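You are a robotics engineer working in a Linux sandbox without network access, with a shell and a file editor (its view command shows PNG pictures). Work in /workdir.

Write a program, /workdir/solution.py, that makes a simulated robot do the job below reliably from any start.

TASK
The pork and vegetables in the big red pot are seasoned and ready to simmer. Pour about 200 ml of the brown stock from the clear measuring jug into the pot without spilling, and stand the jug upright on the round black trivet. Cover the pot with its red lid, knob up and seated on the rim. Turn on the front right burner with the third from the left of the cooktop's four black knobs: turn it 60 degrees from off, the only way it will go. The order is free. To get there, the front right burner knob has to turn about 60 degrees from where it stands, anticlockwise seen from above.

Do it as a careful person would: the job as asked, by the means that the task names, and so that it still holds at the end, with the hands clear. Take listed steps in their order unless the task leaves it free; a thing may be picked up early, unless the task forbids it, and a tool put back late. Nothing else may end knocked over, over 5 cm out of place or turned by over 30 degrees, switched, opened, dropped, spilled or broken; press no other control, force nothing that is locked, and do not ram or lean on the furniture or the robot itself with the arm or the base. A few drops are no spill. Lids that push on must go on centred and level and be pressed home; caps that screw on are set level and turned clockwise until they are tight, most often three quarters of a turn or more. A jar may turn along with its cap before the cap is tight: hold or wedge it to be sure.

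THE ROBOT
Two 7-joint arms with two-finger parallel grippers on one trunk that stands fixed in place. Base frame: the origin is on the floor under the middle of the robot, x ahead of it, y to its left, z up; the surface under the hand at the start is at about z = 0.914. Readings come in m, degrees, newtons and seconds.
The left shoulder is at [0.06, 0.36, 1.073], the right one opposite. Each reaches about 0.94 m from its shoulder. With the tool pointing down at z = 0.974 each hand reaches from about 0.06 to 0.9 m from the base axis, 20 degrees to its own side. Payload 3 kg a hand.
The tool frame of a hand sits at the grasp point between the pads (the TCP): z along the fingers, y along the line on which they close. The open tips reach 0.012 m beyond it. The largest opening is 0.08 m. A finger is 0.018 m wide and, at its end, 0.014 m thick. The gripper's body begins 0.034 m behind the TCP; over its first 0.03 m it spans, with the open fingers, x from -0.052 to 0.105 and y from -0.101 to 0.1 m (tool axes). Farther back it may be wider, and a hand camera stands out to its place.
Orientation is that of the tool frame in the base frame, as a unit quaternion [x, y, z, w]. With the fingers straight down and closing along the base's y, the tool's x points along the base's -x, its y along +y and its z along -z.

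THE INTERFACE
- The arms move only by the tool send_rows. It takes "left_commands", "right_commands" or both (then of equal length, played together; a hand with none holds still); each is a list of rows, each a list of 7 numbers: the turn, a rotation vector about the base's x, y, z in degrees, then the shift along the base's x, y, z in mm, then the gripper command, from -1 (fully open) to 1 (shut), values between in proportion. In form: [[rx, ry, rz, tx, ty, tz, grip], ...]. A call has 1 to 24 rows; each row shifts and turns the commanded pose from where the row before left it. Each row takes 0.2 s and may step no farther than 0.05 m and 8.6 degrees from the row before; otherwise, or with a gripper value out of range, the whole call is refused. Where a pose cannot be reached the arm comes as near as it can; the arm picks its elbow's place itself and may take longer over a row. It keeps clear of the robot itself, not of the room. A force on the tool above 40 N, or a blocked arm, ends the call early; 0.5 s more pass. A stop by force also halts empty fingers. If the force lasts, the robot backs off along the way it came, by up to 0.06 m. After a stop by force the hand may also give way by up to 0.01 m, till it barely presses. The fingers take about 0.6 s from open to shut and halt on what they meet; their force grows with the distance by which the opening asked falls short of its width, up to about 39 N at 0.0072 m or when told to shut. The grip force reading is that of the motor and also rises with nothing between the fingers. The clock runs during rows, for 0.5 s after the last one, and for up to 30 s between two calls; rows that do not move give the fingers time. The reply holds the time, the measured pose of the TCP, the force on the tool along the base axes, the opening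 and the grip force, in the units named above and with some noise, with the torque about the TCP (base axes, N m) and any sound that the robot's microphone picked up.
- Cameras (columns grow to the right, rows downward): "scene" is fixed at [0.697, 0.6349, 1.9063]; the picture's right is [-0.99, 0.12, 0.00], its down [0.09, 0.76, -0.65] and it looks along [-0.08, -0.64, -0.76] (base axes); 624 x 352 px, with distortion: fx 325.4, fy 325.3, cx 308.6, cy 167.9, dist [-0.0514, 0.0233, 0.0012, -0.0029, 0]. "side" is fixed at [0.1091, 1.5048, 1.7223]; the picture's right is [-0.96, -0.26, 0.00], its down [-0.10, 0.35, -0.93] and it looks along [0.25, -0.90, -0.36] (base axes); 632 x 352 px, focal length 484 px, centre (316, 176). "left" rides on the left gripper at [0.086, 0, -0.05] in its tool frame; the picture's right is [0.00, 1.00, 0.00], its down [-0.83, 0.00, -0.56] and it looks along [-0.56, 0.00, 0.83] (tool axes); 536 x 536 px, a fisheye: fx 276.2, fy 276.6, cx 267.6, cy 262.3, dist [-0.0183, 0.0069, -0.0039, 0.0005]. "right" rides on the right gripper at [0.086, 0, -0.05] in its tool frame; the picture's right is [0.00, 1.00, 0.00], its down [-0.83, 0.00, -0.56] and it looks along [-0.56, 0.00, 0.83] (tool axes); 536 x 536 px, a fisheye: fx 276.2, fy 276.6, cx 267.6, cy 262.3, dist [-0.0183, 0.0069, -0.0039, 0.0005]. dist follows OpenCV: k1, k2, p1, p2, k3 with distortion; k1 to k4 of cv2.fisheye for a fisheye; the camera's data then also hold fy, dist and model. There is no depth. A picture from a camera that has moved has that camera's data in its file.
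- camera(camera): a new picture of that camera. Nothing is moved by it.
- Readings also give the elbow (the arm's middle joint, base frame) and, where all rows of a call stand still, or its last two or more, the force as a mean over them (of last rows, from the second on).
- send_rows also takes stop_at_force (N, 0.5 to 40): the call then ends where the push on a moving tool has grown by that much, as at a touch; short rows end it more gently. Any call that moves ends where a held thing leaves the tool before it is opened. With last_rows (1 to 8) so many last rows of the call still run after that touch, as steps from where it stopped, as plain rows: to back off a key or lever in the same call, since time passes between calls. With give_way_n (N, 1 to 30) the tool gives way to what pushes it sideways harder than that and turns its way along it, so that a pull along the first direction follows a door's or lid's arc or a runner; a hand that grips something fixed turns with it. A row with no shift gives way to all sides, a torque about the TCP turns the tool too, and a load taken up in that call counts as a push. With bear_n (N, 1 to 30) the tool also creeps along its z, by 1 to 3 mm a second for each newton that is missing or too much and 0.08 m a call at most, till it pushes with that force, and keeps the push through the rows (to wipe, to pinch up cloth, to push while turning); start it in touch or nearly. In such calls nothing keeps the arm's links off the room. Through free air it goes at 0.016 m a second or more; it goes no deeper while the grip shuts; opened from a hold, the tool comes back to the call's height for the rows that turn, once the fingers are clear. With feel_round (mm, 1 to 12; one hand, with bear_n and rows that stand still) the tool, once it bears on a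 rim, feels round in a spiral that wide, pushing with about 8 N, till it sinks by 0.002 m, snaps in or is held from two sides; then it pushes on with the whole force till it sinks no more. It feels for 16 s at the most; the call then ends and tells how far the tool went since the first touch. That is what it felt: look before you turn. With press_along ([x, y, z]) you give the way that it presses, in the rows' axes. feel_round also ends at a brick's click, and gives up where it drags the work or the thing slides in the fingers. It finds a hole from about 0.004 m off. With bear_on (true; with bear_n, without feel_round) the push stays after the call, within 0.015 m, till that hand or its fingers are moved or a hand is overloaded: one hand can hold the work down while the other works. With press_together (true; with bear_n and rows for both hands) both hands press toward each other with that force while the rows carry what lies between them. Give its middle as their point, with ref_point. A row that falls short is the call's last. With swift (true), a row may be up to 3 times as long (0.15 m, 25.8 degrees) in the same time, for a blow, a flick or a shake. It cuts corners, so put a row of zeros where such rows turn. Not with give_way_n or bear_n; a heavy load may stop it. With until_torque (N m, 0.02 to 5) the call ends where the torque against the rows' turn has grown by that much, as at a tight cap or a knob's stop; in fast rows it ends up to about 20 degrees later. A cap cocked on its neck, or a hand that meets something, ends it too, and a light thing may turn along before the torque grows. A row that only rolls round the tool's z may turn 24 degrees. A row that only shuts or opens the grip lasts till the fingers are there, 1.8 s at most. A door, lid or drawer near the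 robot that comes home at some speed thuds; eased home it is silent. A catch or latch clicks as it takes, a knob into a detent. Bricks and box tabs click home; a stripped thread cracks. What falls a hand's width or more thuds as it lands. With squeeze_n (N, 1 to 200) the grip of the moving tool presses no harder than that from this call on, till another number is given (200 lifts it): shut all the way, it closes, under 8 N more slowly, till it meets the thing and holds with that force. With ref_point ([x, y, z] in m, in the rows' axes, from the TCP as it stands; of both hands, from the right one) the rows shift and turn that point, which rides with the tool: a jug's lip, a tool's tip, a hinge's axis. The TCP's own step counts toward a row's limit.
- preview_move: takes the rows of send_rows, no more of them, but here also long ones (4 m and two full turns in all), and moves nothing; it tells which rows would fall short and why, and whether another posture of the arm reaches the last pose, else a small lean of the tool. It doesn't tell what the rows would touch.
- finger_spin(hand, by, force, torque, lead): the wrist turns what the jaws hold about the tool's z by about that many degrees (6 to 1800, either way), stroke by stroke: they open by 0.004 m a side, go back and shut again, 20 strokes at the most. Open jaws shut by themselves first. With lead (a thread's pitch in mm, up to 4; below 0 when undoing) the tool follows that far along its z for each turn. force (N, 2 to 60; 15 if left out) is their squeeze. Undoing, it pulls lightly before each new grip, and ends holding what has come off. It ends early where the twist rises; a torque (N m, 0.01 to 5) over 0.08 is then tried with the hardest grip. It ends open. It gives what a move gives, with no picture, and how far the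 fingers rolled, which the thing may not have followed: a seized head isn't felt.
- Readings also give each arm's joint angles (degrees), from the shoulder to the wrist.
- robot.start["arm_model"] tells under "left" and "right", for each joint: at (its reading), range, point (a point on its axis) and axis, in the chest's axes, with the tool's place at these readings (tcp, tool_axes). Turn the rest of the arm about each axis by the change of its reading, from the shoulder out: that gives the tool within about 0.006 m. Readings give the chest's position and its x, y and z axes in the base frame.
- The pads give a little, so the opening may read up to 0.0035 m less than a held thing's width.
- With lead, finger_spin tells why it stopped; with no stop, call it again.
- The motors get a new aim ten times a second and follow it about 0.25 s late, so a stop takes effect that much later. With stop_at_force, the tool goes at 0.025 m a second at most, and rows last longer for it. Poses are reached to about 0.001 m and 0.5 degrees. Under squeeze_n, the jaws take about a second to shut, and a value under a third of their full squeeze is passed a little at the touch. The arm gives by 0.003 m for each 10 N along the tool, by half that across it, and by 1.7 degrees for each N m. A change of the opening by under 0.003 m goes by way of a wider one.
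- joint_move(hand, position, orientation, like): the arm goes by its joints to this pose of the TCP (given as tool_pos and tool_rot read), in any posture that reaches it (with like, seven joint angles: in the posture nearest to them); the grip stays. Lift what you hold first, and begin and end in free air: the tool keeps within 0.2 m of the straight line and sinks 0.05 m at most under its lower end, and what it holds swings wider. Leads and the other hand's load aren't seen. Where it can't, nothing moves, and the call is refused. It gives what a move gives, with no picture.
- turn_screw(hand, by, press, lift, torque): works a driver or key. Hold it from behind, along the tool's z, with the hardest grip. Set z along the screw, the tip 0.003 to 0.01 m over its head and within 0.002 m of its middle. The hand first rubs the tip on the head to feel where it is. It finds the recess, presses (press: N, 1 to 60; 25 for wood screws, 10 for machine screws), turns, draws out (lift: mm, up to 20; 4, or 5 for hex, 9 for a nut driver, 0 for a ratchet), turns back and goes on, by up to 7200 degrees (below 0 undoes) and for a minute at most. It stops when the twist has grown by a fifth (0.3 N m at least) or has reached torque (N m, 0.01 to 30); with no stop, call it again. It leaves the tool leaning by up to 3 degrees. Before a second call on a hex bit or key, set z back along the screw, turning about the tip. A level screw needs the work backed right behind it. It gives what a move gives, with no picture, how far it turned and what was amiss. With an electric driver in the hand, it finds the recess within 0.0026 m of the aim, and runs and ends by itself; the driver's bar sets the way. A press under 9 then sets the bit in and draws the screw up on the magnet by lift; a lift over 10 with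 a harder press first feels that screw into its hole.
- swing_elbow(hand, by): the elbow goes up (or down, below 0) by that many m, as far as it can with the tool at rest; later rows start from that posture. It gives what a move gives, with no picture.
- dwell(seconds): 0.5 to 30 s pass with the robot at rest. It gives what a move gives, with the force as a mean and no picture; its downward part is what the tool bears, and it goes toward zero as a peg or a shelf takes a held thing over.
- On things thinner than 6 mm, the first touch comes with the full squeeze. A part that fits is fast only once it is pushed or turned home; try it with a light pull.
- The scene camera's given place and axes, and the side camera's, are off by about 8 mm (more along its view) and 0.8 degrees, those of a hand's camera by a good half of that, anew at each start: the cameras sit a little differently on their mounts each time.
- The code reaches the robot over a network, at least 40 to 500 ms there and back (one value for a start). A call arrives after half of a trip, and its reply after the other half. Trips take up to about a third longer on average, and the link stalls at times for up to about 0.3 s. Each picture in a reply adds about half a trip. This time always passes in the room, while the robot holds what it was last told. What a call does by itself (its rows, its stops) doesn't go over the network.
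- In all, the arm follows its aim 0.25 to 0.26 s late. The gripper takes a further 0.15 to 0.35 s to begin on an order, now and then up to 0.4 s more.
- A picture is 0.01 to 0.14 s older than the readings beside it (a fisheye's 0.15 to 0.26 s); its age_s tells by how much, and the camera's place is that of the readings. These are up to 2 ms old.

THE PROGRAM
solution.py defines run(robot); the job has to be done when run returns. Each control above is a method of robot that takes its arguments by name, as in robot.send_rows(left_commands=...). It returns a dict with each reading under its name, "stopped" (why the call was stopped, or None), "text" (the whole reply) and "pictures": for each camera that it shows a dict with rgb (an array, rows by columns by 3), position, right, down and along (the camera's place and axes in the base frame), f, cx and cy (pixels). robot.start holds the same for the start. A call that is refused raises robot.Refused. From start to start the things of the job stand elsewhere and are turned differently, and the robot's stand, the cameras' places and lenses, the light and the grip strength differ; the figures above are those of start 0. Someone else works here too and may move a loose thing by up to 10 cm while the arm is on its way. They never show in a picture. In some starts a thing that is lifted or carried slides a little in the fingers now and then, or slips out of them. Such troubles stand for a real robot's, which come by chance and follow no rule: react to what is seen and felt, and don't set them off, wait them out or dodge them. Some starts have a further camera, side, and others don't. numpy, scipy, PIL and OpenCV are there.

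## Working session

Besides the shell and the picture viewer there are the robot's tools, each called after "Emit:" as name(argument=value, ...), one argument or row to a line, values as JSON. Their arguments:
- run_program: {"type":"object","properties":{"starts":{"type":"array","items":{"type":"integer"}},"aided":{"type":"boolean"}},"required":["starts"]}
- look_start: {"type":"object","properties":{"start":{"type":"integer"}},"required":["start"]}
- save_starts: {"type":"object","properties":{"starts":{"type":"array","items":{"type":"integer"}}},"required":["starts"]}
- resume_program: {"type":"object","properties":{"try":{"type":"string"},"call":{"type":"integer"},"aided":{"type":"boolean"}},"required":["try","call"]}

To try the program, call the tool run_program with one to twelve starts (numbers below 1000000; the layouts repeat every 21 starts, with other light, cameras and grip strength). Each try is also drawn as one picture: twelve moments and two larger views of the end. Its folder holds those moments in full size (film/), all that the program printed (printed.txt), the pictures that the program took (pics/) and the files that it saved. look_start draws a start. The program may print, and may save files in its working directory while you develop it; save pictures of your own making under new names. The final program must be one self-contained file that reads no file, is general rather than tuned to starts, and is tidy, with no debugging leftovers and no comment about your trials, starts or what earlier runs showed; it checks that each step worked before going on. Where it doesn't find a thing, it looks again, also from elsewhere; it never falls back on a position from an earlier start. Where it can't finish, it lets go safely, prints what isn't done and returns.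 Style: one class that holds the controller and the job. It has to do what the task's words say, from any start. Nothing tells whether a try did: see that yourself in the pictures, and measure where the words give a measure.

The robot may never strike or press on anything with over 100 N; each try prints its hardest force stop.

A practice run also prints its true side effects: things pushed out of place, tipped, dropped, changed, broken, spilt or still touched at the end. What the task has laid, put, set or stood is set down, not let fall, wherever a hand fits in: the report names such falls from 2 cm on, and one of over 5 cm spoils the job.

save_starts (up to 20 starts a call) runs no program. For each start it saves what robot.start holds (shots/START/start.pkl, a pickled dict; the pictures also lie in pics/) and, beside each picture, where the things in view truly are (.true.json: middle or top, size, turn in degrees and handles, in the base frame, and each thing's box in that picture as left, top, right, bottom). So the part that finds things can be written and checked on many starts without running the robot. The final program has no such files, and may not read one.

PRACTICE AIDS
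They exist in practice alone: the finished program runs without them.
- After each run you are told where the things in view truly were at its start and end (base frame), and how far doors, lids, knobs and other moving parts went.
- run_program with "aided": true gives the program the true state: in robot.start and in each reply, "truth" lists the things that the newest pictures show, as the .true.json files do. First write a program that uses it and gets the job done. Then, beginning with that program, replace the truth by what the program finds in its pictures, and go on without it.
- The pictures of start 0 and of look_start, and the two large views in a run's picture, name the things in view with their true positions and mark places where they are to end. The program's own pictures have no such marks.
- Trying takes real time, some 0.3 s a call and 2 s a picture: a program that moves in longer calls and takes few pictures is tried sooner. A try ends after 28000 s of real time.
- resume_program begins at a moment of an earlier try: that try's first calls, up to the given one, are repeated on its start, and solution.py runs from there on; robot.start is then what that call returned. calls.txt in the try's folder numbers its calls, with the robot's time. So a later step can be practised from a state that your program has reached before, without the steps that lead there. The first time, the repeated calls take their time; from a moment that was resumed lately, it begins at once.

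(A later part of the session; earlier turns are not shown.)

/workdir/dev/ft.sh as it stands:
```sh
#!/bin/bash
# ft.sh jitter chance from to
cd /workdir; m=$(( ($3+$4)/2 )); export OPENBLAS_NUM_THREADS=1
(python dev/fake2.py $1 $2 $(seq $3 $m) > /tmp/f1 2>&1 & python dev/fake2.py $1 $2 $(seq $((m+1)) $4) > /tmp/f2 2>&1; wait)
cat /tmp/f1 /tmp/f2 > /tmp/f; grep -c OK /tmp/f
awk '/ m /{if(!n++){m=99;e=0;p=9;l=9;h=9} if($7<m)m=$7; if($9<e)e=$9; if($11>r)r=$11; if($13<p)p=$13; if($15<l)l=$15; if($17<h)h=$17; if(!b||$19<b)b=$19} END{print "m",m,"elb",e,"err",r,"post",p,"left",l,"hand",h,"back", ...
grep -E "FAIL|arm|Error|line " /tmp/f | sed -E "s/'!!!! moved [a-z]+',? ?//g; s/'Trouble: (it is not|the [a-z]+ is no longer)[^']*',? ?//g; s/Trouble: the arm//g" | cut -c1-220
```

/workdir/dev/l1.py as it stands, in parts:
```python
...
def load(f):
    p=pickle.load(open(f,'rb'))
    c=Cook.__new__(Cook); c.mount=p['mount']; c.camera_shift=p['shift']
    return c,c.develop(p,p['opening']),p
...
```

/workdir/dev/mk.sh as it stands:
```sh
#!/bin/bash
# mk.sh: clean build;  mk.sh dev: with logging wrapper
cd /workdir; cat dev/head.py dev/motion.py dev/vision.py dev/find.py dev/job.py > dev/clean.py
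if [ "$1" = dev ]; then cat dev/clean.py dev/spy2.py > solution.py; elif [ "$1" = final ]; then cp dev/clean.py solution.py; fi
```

```bash
cd /workdir; dev/mk.sh final; dev/ft.sh 0 0 0 20; awk 'length>120' solution.py | wc -l; python -m pyflakes solution.py 2>/dev/null; sed -n '/def lid_raised/,/# ---* the knob/p' solution.py; tail -5 solution.py; cp solution.py dev/final_a.py; python -c "print([(s,s%21) for s in (598,602,604,606,607,608,620,621,622,630,632,633)])"
```

```text
21
m 10.9 elb -0.391 err 0.0002 post 0.138 left 0.226 hand 0.0306 back 0.146
0
    def lid_raised(pos, rot):
        """The tool pose above this one at which the lid clears the pot and stays off the wall on the right."""
        return np.array([pos[0], pos[1] + 0.025, COUNTER + POT_HEIGHT + LID_GRASP + 0.055]), rot

    def look_over_lid(self, heading):
        """Takes a picture, and notes from it how the lid now hangs in the fingers."""
        picture, foot = self.look(), self.held_point(ORIGIN)[0]
        fits = [self.fit([picture], RINGS['lid'], foot - slid * UP, loose=True) for slid in (0.0, 0.005, 0.01)]
        foot, axes, agree = max(fits, key=lambda fit: fit[2])
        if agree > 0.75:
            self.hold(self.pose(), foot, axes @ tipped(heading))
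        return picture

    def set_down_lid(self, foot, axes):
        """Lowers the lid until most of its weight is taken, and lets go of it."""
        self.carry(ORIGIN, foot + 0.016 * UP, axes, step=0.015)
        touched = self.carry(ORIGIN, foot - 0.009 * UP, axes, step=0.003, stop_at_force=14)
        if not touched and self.weigh(1)[0] > 8:
            raise RuntimeError('the lid did not touch down')
        self.places['lid'] = foot
        self.let_go(back=0.08)

    def cover_pot(self, attempt):
        """Looks over the lid at the pot, from afar and from close by, and seats the lid on the rim."""
        def before(back, height):
            foot = self.places['pot'] - back * way(heading) + (LID_SEAT + height) * UP
            return self.tool_for(ORIGIN, foot, tipped(heading))

        if self.load is None:
            self.take_lid()
        heading = self.bearing(self.places['pot']) - 12
        self.lead(before(0.22 + 0.04 * (attempt % 3), 0.06))
        if not self.spot('pot', [self.look_over_lid(heading)]):
            raise RuntimeError('the pot is not to be seen')
        self.lead(before(0.09, 0.03), before(0.0, 0.0))
        self.places['pot'] = self.confirm('pot')
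        seat = self.places['pot'] + LID_SEAT * UP
        self.set_down_lid(seat, tipped(heading))
        foot, axes, agree = self.fit([self.look()], RINGS['lid'], seat, loose=True)
        tilt = np.degrees(np.linalg.norm(turn_of(axes)))
        if agree < 0.5 or apart(foot, seat) > 0.005 or abs(foot[2] - seat[2]) > 0.003 or tilt > 0.7:
            raise RuntimeError('the lid is not seated on the rim')

    # ------------------------------------------------------------------ the knob
        print('Not done: %s.' % ', '.join(undone) if undone else 'The job is done.')


def run(robot):
    Cook(robot).work()
[(598, 10), (602, 14), (604, 16), (606, 18), (607, 19), (608, 20), (620, 11), (621, 12), (622, 13), (630, 0), (632, 2), (633, 3)]
```

```bash
cd /workdir; cmp solution.py dev/clean.py && cmp solution.py dev/final_a.py && echo "clean build in place"; ls runs | tail -4
```

```text
clean build in place
024_start538
024_start540
025_start529
026_start532
```

Emit:
run_program(
  starts=[598,602,604,606,607,608],
)

```text
start 598: the program ran to its end; ended at 392 s after 234 calls; force stops 0; side effects: none; picture: runs/027_start598/film.png
truly, at the start (base frame, m): stock jug middle [0.516, 0.017, 0.986], turned -142.0 degrees; cast iron pot middle [0.9, -0.4, 0.999], turned -98.0 degrees; trivet middle [0.552, 0.308, 0.923], turned -75.0 degrees; pot lid middle [0.51, -0.44, 0.948], turned 7.0 degrees; red pot rim top [0.9, -0.4, 1.054], turned -90.0 degrees; front right burner knob middle [0.719, -0.278, 0.925], turned to 0.0 degrees (shut 0.0, open 150.0)
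truly, at the end (base frame, m): stock jug middle [0.538, 0.301, 1.004], turned -157.0 degrees; cast iron pot middle [0.9, -0.4, 0.999], turned -98.0 degrees; trivet middle [0.552, 0.308, 0.923], turned -75.0 degrees; pot lid middle [0.9, -0.4, 1.084], turned 55.0 degrees; red pot rim top [0.9, -0.4, 1.054], turned -90.0 degrees; front right burner knob middle [0.719, -0.278, 0.925], turned to 59.8 degrees (shut 0.0, open 150.0); rear right burner knob middle [0.719, -0.378, 0.925], turned to 0.0 degrees (shut 0.0, open 150.0); front left burner knob middle [0.719, 0.007, 0.925], turned to 0.0 degrees (shut 0.0, open 150.0)
truly, parts that move: front right burner knob turns from 0 (shut) to 150 (open) degrees: 0 at the start, 0 to 59.8 on the way, 59.8 at the end; rear right burner knob turns from 0 (shut) to 150 (open) degrees: 0 at the start, 0 to 0 on the way, 0 at the end; front left burner knob turns from 0 (shut) to 150 (open) degrees: 0 at the start, 0 to 0 on the way, 0 at the end; rear left burner knob turns from 0 (shut) to 150 (open) degrees: 0 at the start, 0 to 0 on the way, 0 at the end; oven mode dial turns from 0 (shut) to 270 (open) degrees: 0 at the start, 0 to 0 on the way, 0 at the end; pepper mill crank turns from 0 (shut) to 360 (open) degrees: 0 at the start, 0 to 0 on the way, 0 at the end; oven temperature dial turns from 0 (shut) to 260 (open) degrees: 0 at the start, 0 to 0 on the way, 0 at the end; top drawer slides from 0 (shut) to 475 (open) mm: 0 at the start, 0 to 0 on the way, 0 at the end
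Poured 191 ml.
Trouble: the lid slipped out.
The job is done.

start 602: the program ran to its end; ended at 306 s after 205 calls; force stops 0; side effects: stock jug tipped; spilled 448 ml or g; stock jug was dropped, not set down; something was spilt; picture: runs/027_start602/film.png
truly, at the start (base frame, m): stock jug middle [0.472, -0.073, 0.986], turned -173.0 degrees; cast iron pot middle [0.9, -0.35, 0.999], turned -98.0 degrees; trivet middle [0.552, 0.235, 0.923], turned -55.0 degrees; pot lid middle [0.539, -0.381, 0.948], turned 6.0 degrees; red pot rim top [0.9, -0.35, 1.054], turned -90.0 degrees; front right burner knob middle [0.719, -0.228, 0.925], turned to 0.0 degrees (shut 0.0, open 150.0); coarse salt cap middle [0.735, 0.29, 0.989], turned -78.0 degrees
truly, at the end (base frame, m): stock jug middle [0.643, -0.23, 0.968], turned -173.0 degrees; cast iron pot middle [0.9, -0.35, 0.999], turned -98.0 degrees; trivet middle [0.552, 0.235, 0.923], turned -55.0 degrees; pot lid middle [0.539, -0.381, 0.948], turned 6.0 degrees; red pot rim top [0.9, -0.35, 1.054], turned -90.0 degrees; front right burner knob middle [0.719, -0.228, 0.925], turned to -0.0 degrees (shut 0.0, open 150.0); rear right burner knob middle [0.719, -0.328, 0.925], turned to -0.0 degrees (shut 0.0, open 150.0)
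truly, parts that move: front right burner knob turns from 0 (shut) to 150 (open) degrees: 0 at the start, 0 to 0 on the way, -0 at the end; rear right burner knob turns from 0 (shut) to 150 (open) degrees: 0 at the start, 0 to 0 on the way, -0 at the end; front left burner knob turns from 0 (shut) to 150 (open) degrees: 0 at the start, 0 to 0 on the way, 0 at the end; oven mode dial turns from 0 (shut) to 270 (open) degrees: 0 at the start, 0 to 0 on the way, 0 at the end; rear left burner knob turns from 0 (shut) to 150 (open) degrees: 0 at the start, 0 to 0 on the way, 0 at the end; oven temperature dial turns from 0 (shut) to 260 (open) degrees: 0 at the start, 0 to 0 on the way, 0 at the end
Trouble: the jug slipped out.
Trouble: the jug is not to be seen.
Trouble: the jug is not to be seen.
Trouble: the jug is not to be seen.
Trouble: the jug is not to be seen.
Not done: pouring the stock, standing the jug on the trivet, covering the pot, turning on the burner.

start 604: the program ran to its end; ended at 375 s after 213 calls; force stops 0; side effects: none; picture: runs/027_start604/film.png
truly, at the start (base frame, m): stock jug middle [0.523, -0.14, 0.986], turned 179.0 degrees; cast iron pot middle [0.9, -0.4, 0.999], turned -98.0 degrees; trivet middle [0.499, 0.319, 0.923], turned -37.0 degrees; pot lid middle [0.539, -0.424, 0.948], turned 86.0 degrees; red pot rim top [0.9, -0.4, 1.054], turned -90.0 degrees; front right burner knob middle [0.719, -0.278, 0.925], turned to 0.0 degrees (shut 0.0, open 150.0)
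truly, at the end (base frame, m): stock jug middle [0.479, 0.312, 1.004], turned -153.0 degrees; cast iron pot middle [0.9, -0.4, 0.999], turned -98.0 degrees; trivet middle [0.499, 0.319, 0.923], turned -37.0 degrees; pot lid middle [0.902, -0.4, 1.084], turned 136.0 degrees; red pot rim top [0.9, -0.4, 1.054], turned -90.0 degrees; front right burner knob middle [0.719, -0.278, 0.925], turned to 59.8 degrees (shut 0.0, open 150.0); rear right burner knob middle [0.719, -0.378, 0.925], turned to 0.0 degrees (shut 0.0, open 150.0); front left burner knob middle [0.719, 0.007, 0.925], turned to 0.0 degrees (shut 0.0, open 150.0)
truly, parts that move: front right burner knob turns from 0 (shut) to 150 (open) degrees: 0 at the start, 0 to 59.8 on the way, 59.8 at the end; rear right burner knob turns from 0 (shut) to 150 (open) degrees: 0 at the start, 0 to 0 on the way, 0 at the end; front left burner knob turns from 0 (shut) to 150 (open) degrees: 0 at the start, 0 to 0 on the way, 0 at the end; rear left burner knob turns from 0 (shut) to 150 (open) degrees: 0 at the start, 0 to 0 on the way, 0 at the end; oven mode dial turns from 0 (shut) to 270 (open) degrees: 0 at the start, 0 to 0 on the way, 0 at the end; oven temperature dial turns from 0 (shut) to 260 (open) degrees: 0 at the start, 0 to 0 on the way, 0 at the end; pepper mill crank turns from 0 (shut) to 360 (open) degrees: 0 at the start, 0 to 0 on the way, 0 at the end; top drawer slides from 0 (shut) to 475 (open) mm: 0 at the start, 0 to 0 on the way, 0 at the end
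Poured 209 ml.
The job is done.

start 606: the program ran to its end; ended at 407 s after 213 calls; force stops 0; side effects: none; picture: runs/027_start606/film.png
truly, at the start (base frame, m): stock jug middle [0.49, -0.103, 0.986], turned -162.0 degrees; cast iron pot middle [0.9, -0.4, 0.999], turned -98.0 degrees; trivet middle [0.507, 0.132, 0.923], turned -95.0 degrees; pot lid middle [0.54, -0.371, 0.948], turned -90.0 degrees; red pot rim top [0.9, -0.4, 1.054], turned -90.0 degrees; front right burner knob middle [0.719, -0.278, 0.925], turned to 0.0 degrees (shut 0.0, open 150.0); rear right burner knob middle [0.719, -0.378, 0.925], turned to 0.0 degrees (shut 0.0, open 150.0); smoked pork chunk middle [0.812, -0.436, 0.965], turned -90.0 degrees
truly, at the end (base frame, m): stock jug middle [0.486, 0.128, 1.004], turned -172.0 degrees; cast iron pot middle [0.9, -0.4, 0.999], turned -98.0 degrees; trivet middle [0.507, 0.132, 0.923], turned -95.0 degrees; pot lid middle [0.901, -0.4, 1.084], turned -48.0 degrees; red pot rim top [0.9, -0.4, 1.054], turned -90.0 degrees; front right burner knob middle [0.719, -0.278, 0.925], turned to 59.9 degrees (shut 0.0, open 150.0); rear right burner knob middle [0.719, -0.378, 0.925], turned to 0.0 degrees (shut 0.0, open 150.0); front left burner knob middle [0.719, 0.007, 0.925], turned to 0.0 degrees (shut 0.0, open 150.0)
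truly, parts that move: front right burner knob turns from 0 (shut) to 150 (open) degrees: 0 at the start, 0 to 59.9 on the way, 59.9 at the end; rear right burner knob turns from 0 (shut) to 150 (open) degrees: 0 at the start, 0 to 0 on the way, 0 at the end; front left burner knob turns from 0 (shut) to 150 (open) degrees: 0 at the start, 0 to 0 on the way, 0 at the end; rear left burner knob turns from 0 (shut) to 150 (open) degrees: 0 at the start, 0 to 0 on the way, 0 at the end; oven mode dial turns from 0 (shut) to 270 (open) degrees: 0 at the start, 0 to 0 on the way, 0 at the end; oven temperature dial turns from 0 (shut) to 260 (open) degrees: 0 at the start, 0 to 0 on the way, 0 at the end; pepper mill crank turns from 0 (shut) to 360 (open) degrees: 0 at the start, 0 to 0 on the way, 0 at the end; top drawer slides from 0 (shut) to 475 (open) mm: 0 at the start, 0 to 0 on the way, 0 at the end
Poured 195 ml.
The job is done.

start 607: the program ran to its end; ended at 429 s after 226 calls; force stops 0; side effects: none; picture: runs/027_start607/film.png
truly, at the start (base frame, m): stock jug middle [0.543, -0.162, 0.986], turned -158.0 degrees; cast iron pot middle [0.95, -0.45, 0.999], turned -98.0 degrees; trivet middle [0.58, 0.108, 0.923], turned 150.0 degrees; pot lid middle [0.59, -0.421, 0.948], turned -90.0 degrees; red pot rim top [0.95, -0.45, 1.054], turned -90.0 degrees; front right burner knob middle [0.769, -0.328, 0.925], turned to 0.0 degrees (shut 0.0, open 150.0)
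truly, at the end (base frame, m): stock jug middle [0.552, 0.107, 1.004], turned -179.0 degrees; cast iron pot middle [0.95, -0.45, 0.999], turned -98.0 degrees; trivet middle [0.58, 0.108, 0.923], turned 150.0 degrees; pot lid middle [0.95, -0.45, 1.084], turned -46.0 degrees; red pot rim top [0.95, -0.45, 1.054], turned -90.0 degrees; front right burner knob middle [0.769, -0.328, 0.925], turned to 59.9 degrees (shut 0.0, open 150.0); front left burner knob middle [0.769, -0.043, 0.925], turned to 0.0 degrees (shut 0.0, open 150.0)
truly, parts that move: front right burner knob turns from 0 (shut) to 150 (open) degrees: 0 at the start, 0 to 59.9 on the way, 59.9 at the end; rear right burner knob turns from 0 (shut) to 150 (open) degrees: 0 at the start, 0 to 0 on the way, 0 at the end; front left burner knob turns from 0 (shut) to 150 (open) degrees: 0 at the start, 0 to 0 on the way, 0 at the end; rear left burner knob turns from 0 (shut) to 150 (open) degrees: 0 at the start, 0 to 0 on the way, 0 at the end; oven mode dial turns from 0 (shut) to 270 (open) degrees: 0 at the start, 0 to 0 on the way, 0 at the end; oven temperature dial turns from 0 (shut) to 260 (open) degrees: 0 at the start, 0 to 0 on the way, 0 at the end; pepper mill crank turns from 0 (shut) to 360 (open) degrees: 0 at the start, 0 to 0 on the way, 0 at the end; top drawer slides from 0 (shut) to 475 (open) mm: 0 at the start, 0 to 0 on the way, 0 at the end
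Poured 195 ml.
The job is done.

start 608: the program ran to its end; ended at 337 s after 217 calls; force stops 0; side effects: none; picture: runs/027_start608/film.png
truly, at the start (base frame, m): stock jug middle [0.47, -0.065, 0.986], turned -59.0 degrees; cast iron pot middle [0.9, -0.4, 0.999], turned -97.0 degrees; trivet middle [0.491, 0.206, 0.923], turned 42.0 degrees; pot lid middle [0.54, -0.371, 0.948], turned -90.0 degrees; red pot rim top [0.9, -0.4, 1.054], turned -90.0 degrees; front right burner knob middle [0.719, -0.278, 0.925], turned to 0.0 degrees (shut 0.0, open 150.0)
truly, at the end (base frame, m): stock jug middle [0.469, 0.201, 1.004], turned -167.0 degrees; cast iron pot middle [0.9, -0.4, 0.999], turned -98.0 degrees; trivet middle [0.491, 0.206, 0.923], turned 42.0 degrees; pot lid middle [0.901, -0.4, 1.084], turned -49.0 degrees; red pot rim top [0.9, -0.4, 1.054], turned -90.0 degrees; front right burner knob middle [0.719, -0.278, 0.925], turned to 59.8 degrees (shut 0.0, open 150.0); rear right burner knob middle [0.719, -0.378, 0.925], turned to 0.0 degrees (shut 0.0, open 150.0); front left burner knob middle [0.719, 0.007, 0.925], turned to 0.0 degrees (shut 0.0, open 150.0)
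truly, parts that move: front right burner knob turns from 0 (shut) to 150 (open) degrees: 0 at the start, 0 to 59.9 on the way, 59.8 at the end; rear right burner knob turns from 0 (shut) to 150 (open) degrees: 0 at the start, 0 to 0 on the way, 0 at the end; front left burner knob turns from 0 (shut) to 150 (open) degrees: 0 at the start, 0 to 0 on the way, 0 at the end; rear left burner knob turns from 0 (shut) to 150 (open) degrees: 0 at the start, 0 to 0 on the way, 0 at the end; oven mode dial turns from 0 (shut) to 270 (open) degrees: 0 at the start, 0 to 0 on the way, 0 at the end; oven temperature dial turns from 0 (shut) to 260 (open) degrees: 0 at the start, 0 to 0 on the way, 0 at the end; pepper mill crank turns from 0 (shut) to 360 (open) degrees: 0 at the start, 0 to 0 on the way, 0 at the end; top drawer slides from 0 (shut) to 475 (open) mm: 0 at the start, 0 to 0 on the way, 0 at the end
Poured 205 ml.
The job is done.
```

```bash
cd /workdir; cmp solution.py dev/final_a.py && echo same; sed -n '50,72p' runs/027_start602/calls.txt | tr '\n' ';'; echo; ls runs/027_start602/pics | tr '\n' ' ' | cut -c1-900; echo; ls runs/027_start602/film runs/027_start598/film | tr '\n' ' '
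```

```text
same
50 81.1 s dwell;51 81.3 s camera;52 84.4 s joint_move;53 85.7 s dwell;54 85.8 s camera;55 88.5 s send_rows;56 89.6 s dwell;57 89.8 s camera;58 92.4 s send_rows;59 94.7 s send_rows;60 98.1 s send_rows;61 99.4 s send_rows;62 101.1 s joint_move;63 103.6 s send_rows;64 104.8 s joint_move;65 108.8 s send_rows;66 110.3 s dwell;67 111.8 s dwell;68 113.3 s dwell;69 114.8 s dwell;70 116.3 s dwell;71 117.8 s dwell;72 119.3 s dwell;
000_left.json 000_left.png 000_right.json 000_right.png 000_scene.json 000_scene.png 000_side.json 000_side.png 005_right.json 005_right.png 009_right.json 009_right.png 013_right.json 013_right.png 017_right.json 017_right.png 022_right.json 022_right.png 026_right.json 026_right.png 029_right.json 029_right.png 033_right.json 033_right.png 038_right.json 038_right.png 053_right.json 053_right.png 056_right.json 056_right.png 060_right.json 060_right.png 063_right.json 063_right.png 067_right.json 067_right.png 071_right.json 071_right.png 094_right.json 094_right.png 104_right.json 104_right.png 108_right.json 108_right.png 111_right.json 111_right.png 116_right.json 116_right.png 119_right.json 119_right.png 124_right.json 124_right.png 127_right.json 127_right.png 131_right.json 131_right.png 134_right.json 134_right.png 140_right.json 140_right.png 143_right.json 143_right.png 147_r

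runs/027_start598/film: 00_0s.png 01_25s.png 02_50s.png 03_74s.png 04_99s.png 05_118s.png 06_147s.png 07_174s.png 08_217s.png 09_270s.png 10_319s.png 11_392s.png  runs/027_start602/film: 00_0s.png 01_16s.png 02_38s.png 03_65s.png 04_84s.png 05_101s.png 06_122s.png 07_149s.png 08_177s.png 09_224s.png 10_266s.png 11_306s.png 
```

View /workdir/runs/027_start602/film.png

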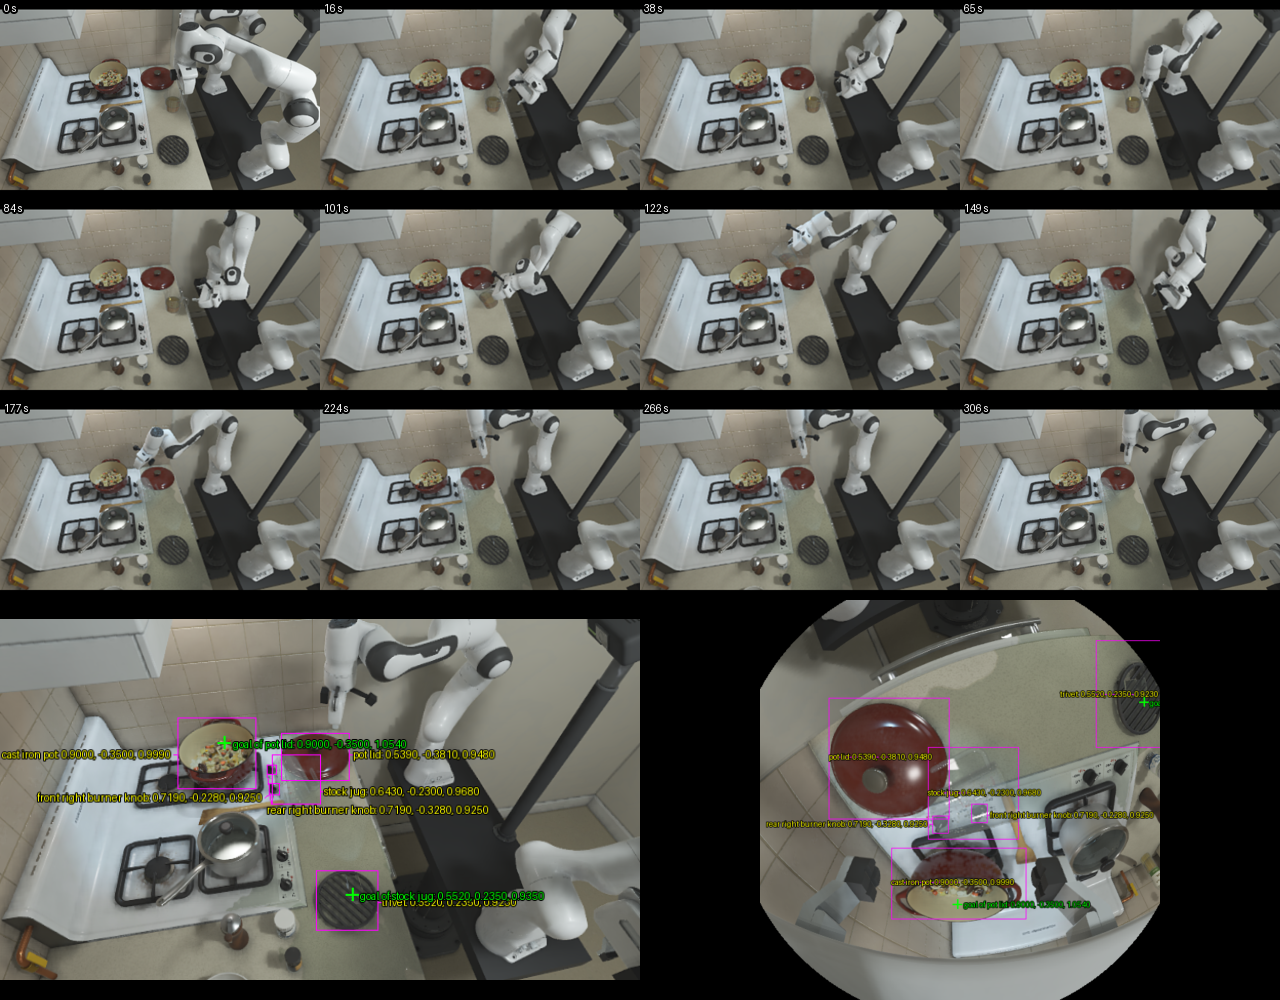

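View /workdir/runs/027_start598/film.png

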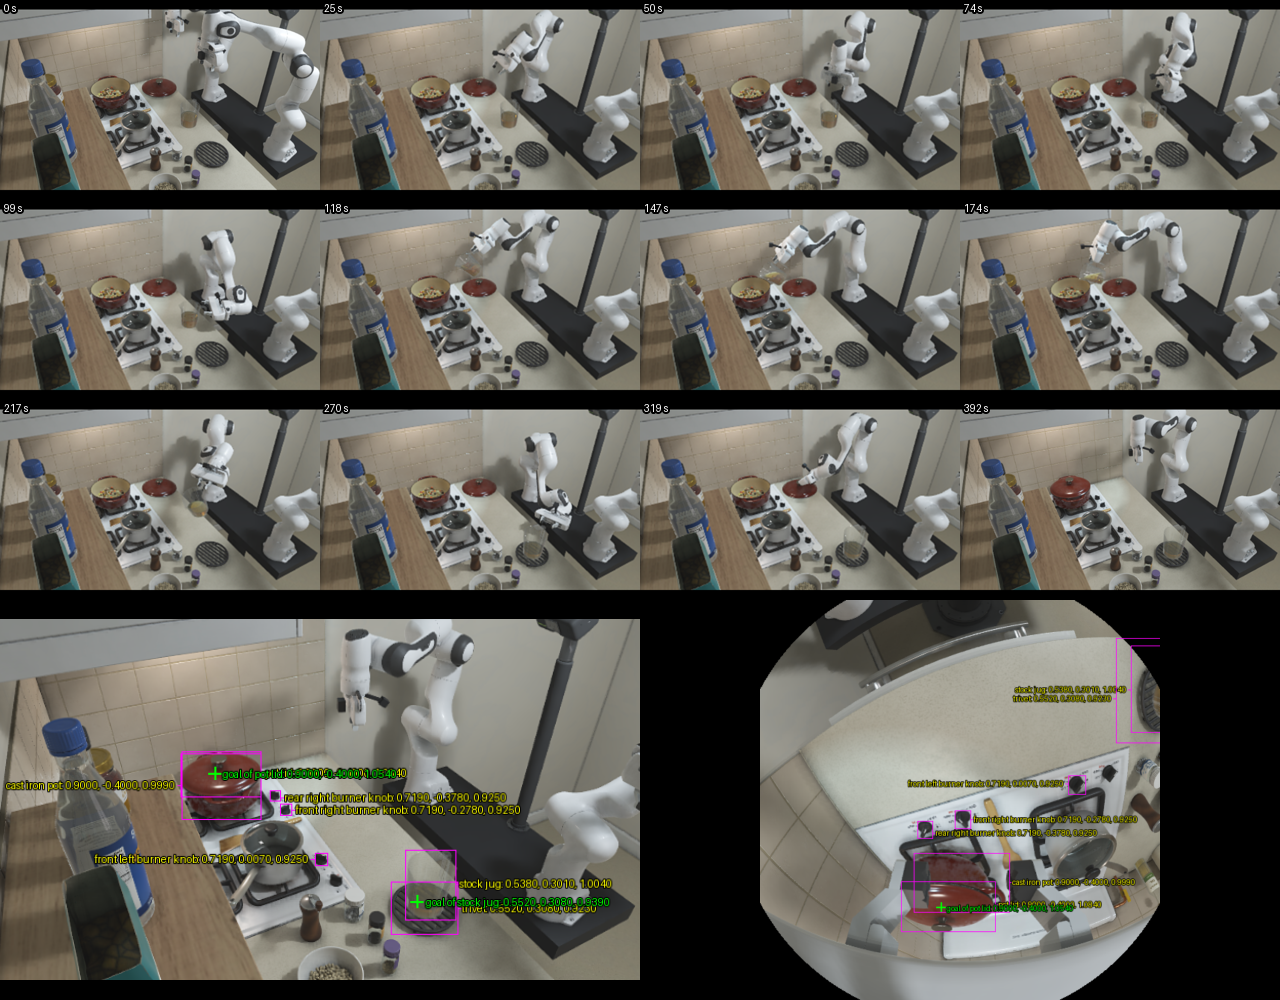

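```bash
cd /workdir; sed -n '72,92p' runs/027_start602/calls.txt | tr '\n' ';'; echo; python - <<'E'
import cv2,numpy as np,json
ims=[cv2.imread('runs/027_start602/pics/%s_right.png'%n) for n in('071','094','104')]
cv2.imwrite('v/a.png',np.hstack(ims))
for n in('071','094','104'): 
    d=json.load(open('runs/027_start602/pics/%s_right.json'%n)); print(n,d.get('position'))
E
```

```text
72 119.3 s dwell;73 120.7 s dwell;74 121.9 s dwell;75 122.1 s camera;76 123.5 s send_rows;77 126.5 s send_rows;78 127.7 s dwell;79 129.7 s send_rows;80 131.2 s send_rows;81 132.5 s send_rows;82 134.4 s joint_move;83 135.6 s dwell;84 135.8 s camera;85 139.9 s joint_move;86 141.1 s dwell;87 141.2 s camera;88 143.9 s joint_move;89 145.1 s dwell;90 145.3 s camera;91 147.1 s joint_move;92 148.8 s joint_move;
071 [0.334, 0.0242, 1.1278]
094 [0.6122, -0.3019, 1.3886]
104 [0.6876, -0.3138, 1.2443]
```

View /workdir/v/a.png

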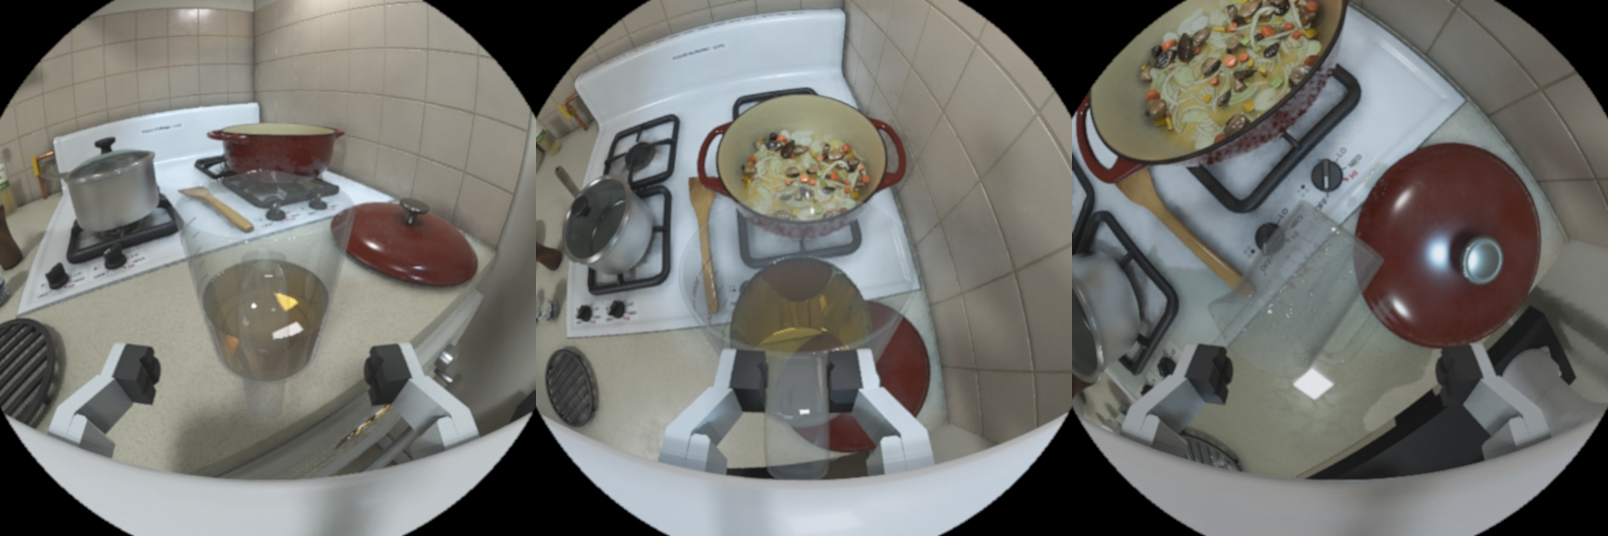

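```bash
cd /workdir && ls dev runs | head -150 && cmp solution.py dev/final_a.py && echo same && wc -l solution.py && cat runs/027_start602/printed.txt | tail -30 && sed -n 70,85p runs/027_start602/calls.txt | cut -c1-400
```

```text
dev:
aided.py
build.sh
c2.py
calib.py
calib2.py
clean.py
collect.py
digest.py
e1.py
e2.py
e3.py
e4.py
e5.py
e6.py
e7.py
fake.py
fake2.py
final_a.py
find.py
ft.sh
g1.py
g2.py
g3.py
head.py
head_old.py
job.py
k1.py
k2.py
k3.py
k4.py
kin.py
l1.py
l2.py
l3.py
l4.py
l5.py
lab.py
lib.py
m1.py
mk.sh
mont.py
motion.py
motion_old.py
show.py
spy.py
spy2.py
t1.py
t10.py
t11.py
t12.py
t13.py
t14.py
t15.py
t2.py
t3.py
t4.py
t5.py
t6.py
t7.py
t8.py
t9.py
vis.py
vision.py
vision_old.py
w1.py
x1.py
x10.py
x2.py
x3.py
x4.py
x5.py
x6.py
x7.py
x8.py
x9.py

runs:
003_start0
004_start0
005_start0
006_start0
007_start0
008_start4
009_start1
010_start1
011_start3
012_start27
012_start40
012_start43
012_start7
013_start102
013_start104
013_start107
013_start110
013_start113
013_start114
013_start115
013_start116
013_start117
013_start118
013_start119
013_start120
014_start206
014_start210
014_start214
014_start218
015_start316
015_start317
015_start318
015_start320
015_start321
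015_start322
016_start316
017_start421
017_start429
017_start430
017_start432
017_start433
017_start435
018_start430
019_start430
020_start430
021_start430
022_start501
022_start502
022_start503
022_start505
022_start509
022_start512
022_start514
022_start515
022_start518
022_start520
023_start502
024_start501
024_start514
024_start527
024_start528
024_start529
024_start531
024_start532
024_start533
024_start538
024_start540
025_start529
026_start532
027_start598
027_start602
027_start604
same
1055 solution.py
Trouble: the jug slipped out.
Trouble: the jug is not to be seen.
Trouble: the jug is not to be seen.
Trouble: the jug is not to be seen.
Trouble: the jug is not to be seen.
Not done: pouring the stock, standing the jug on the trivet, covering the pot, turning on the burner.
70 116.3 s dwell
71 117.8 s dwell
72 119.3 s dwell
73 120.7 s dwell
74 121.9 s dwell
75 122.1 s camera
76 123.5 s send_rows
77 126.5 s send_rows
78 127.7 s dwell
79 129.7 s send_rows
80 131.2 s send_rows
81 132.5 s send_rows
82 134.4 s joint_move
83 135.6 s dwell
84 135.8 s camera
85 139.9 s joint_move
```

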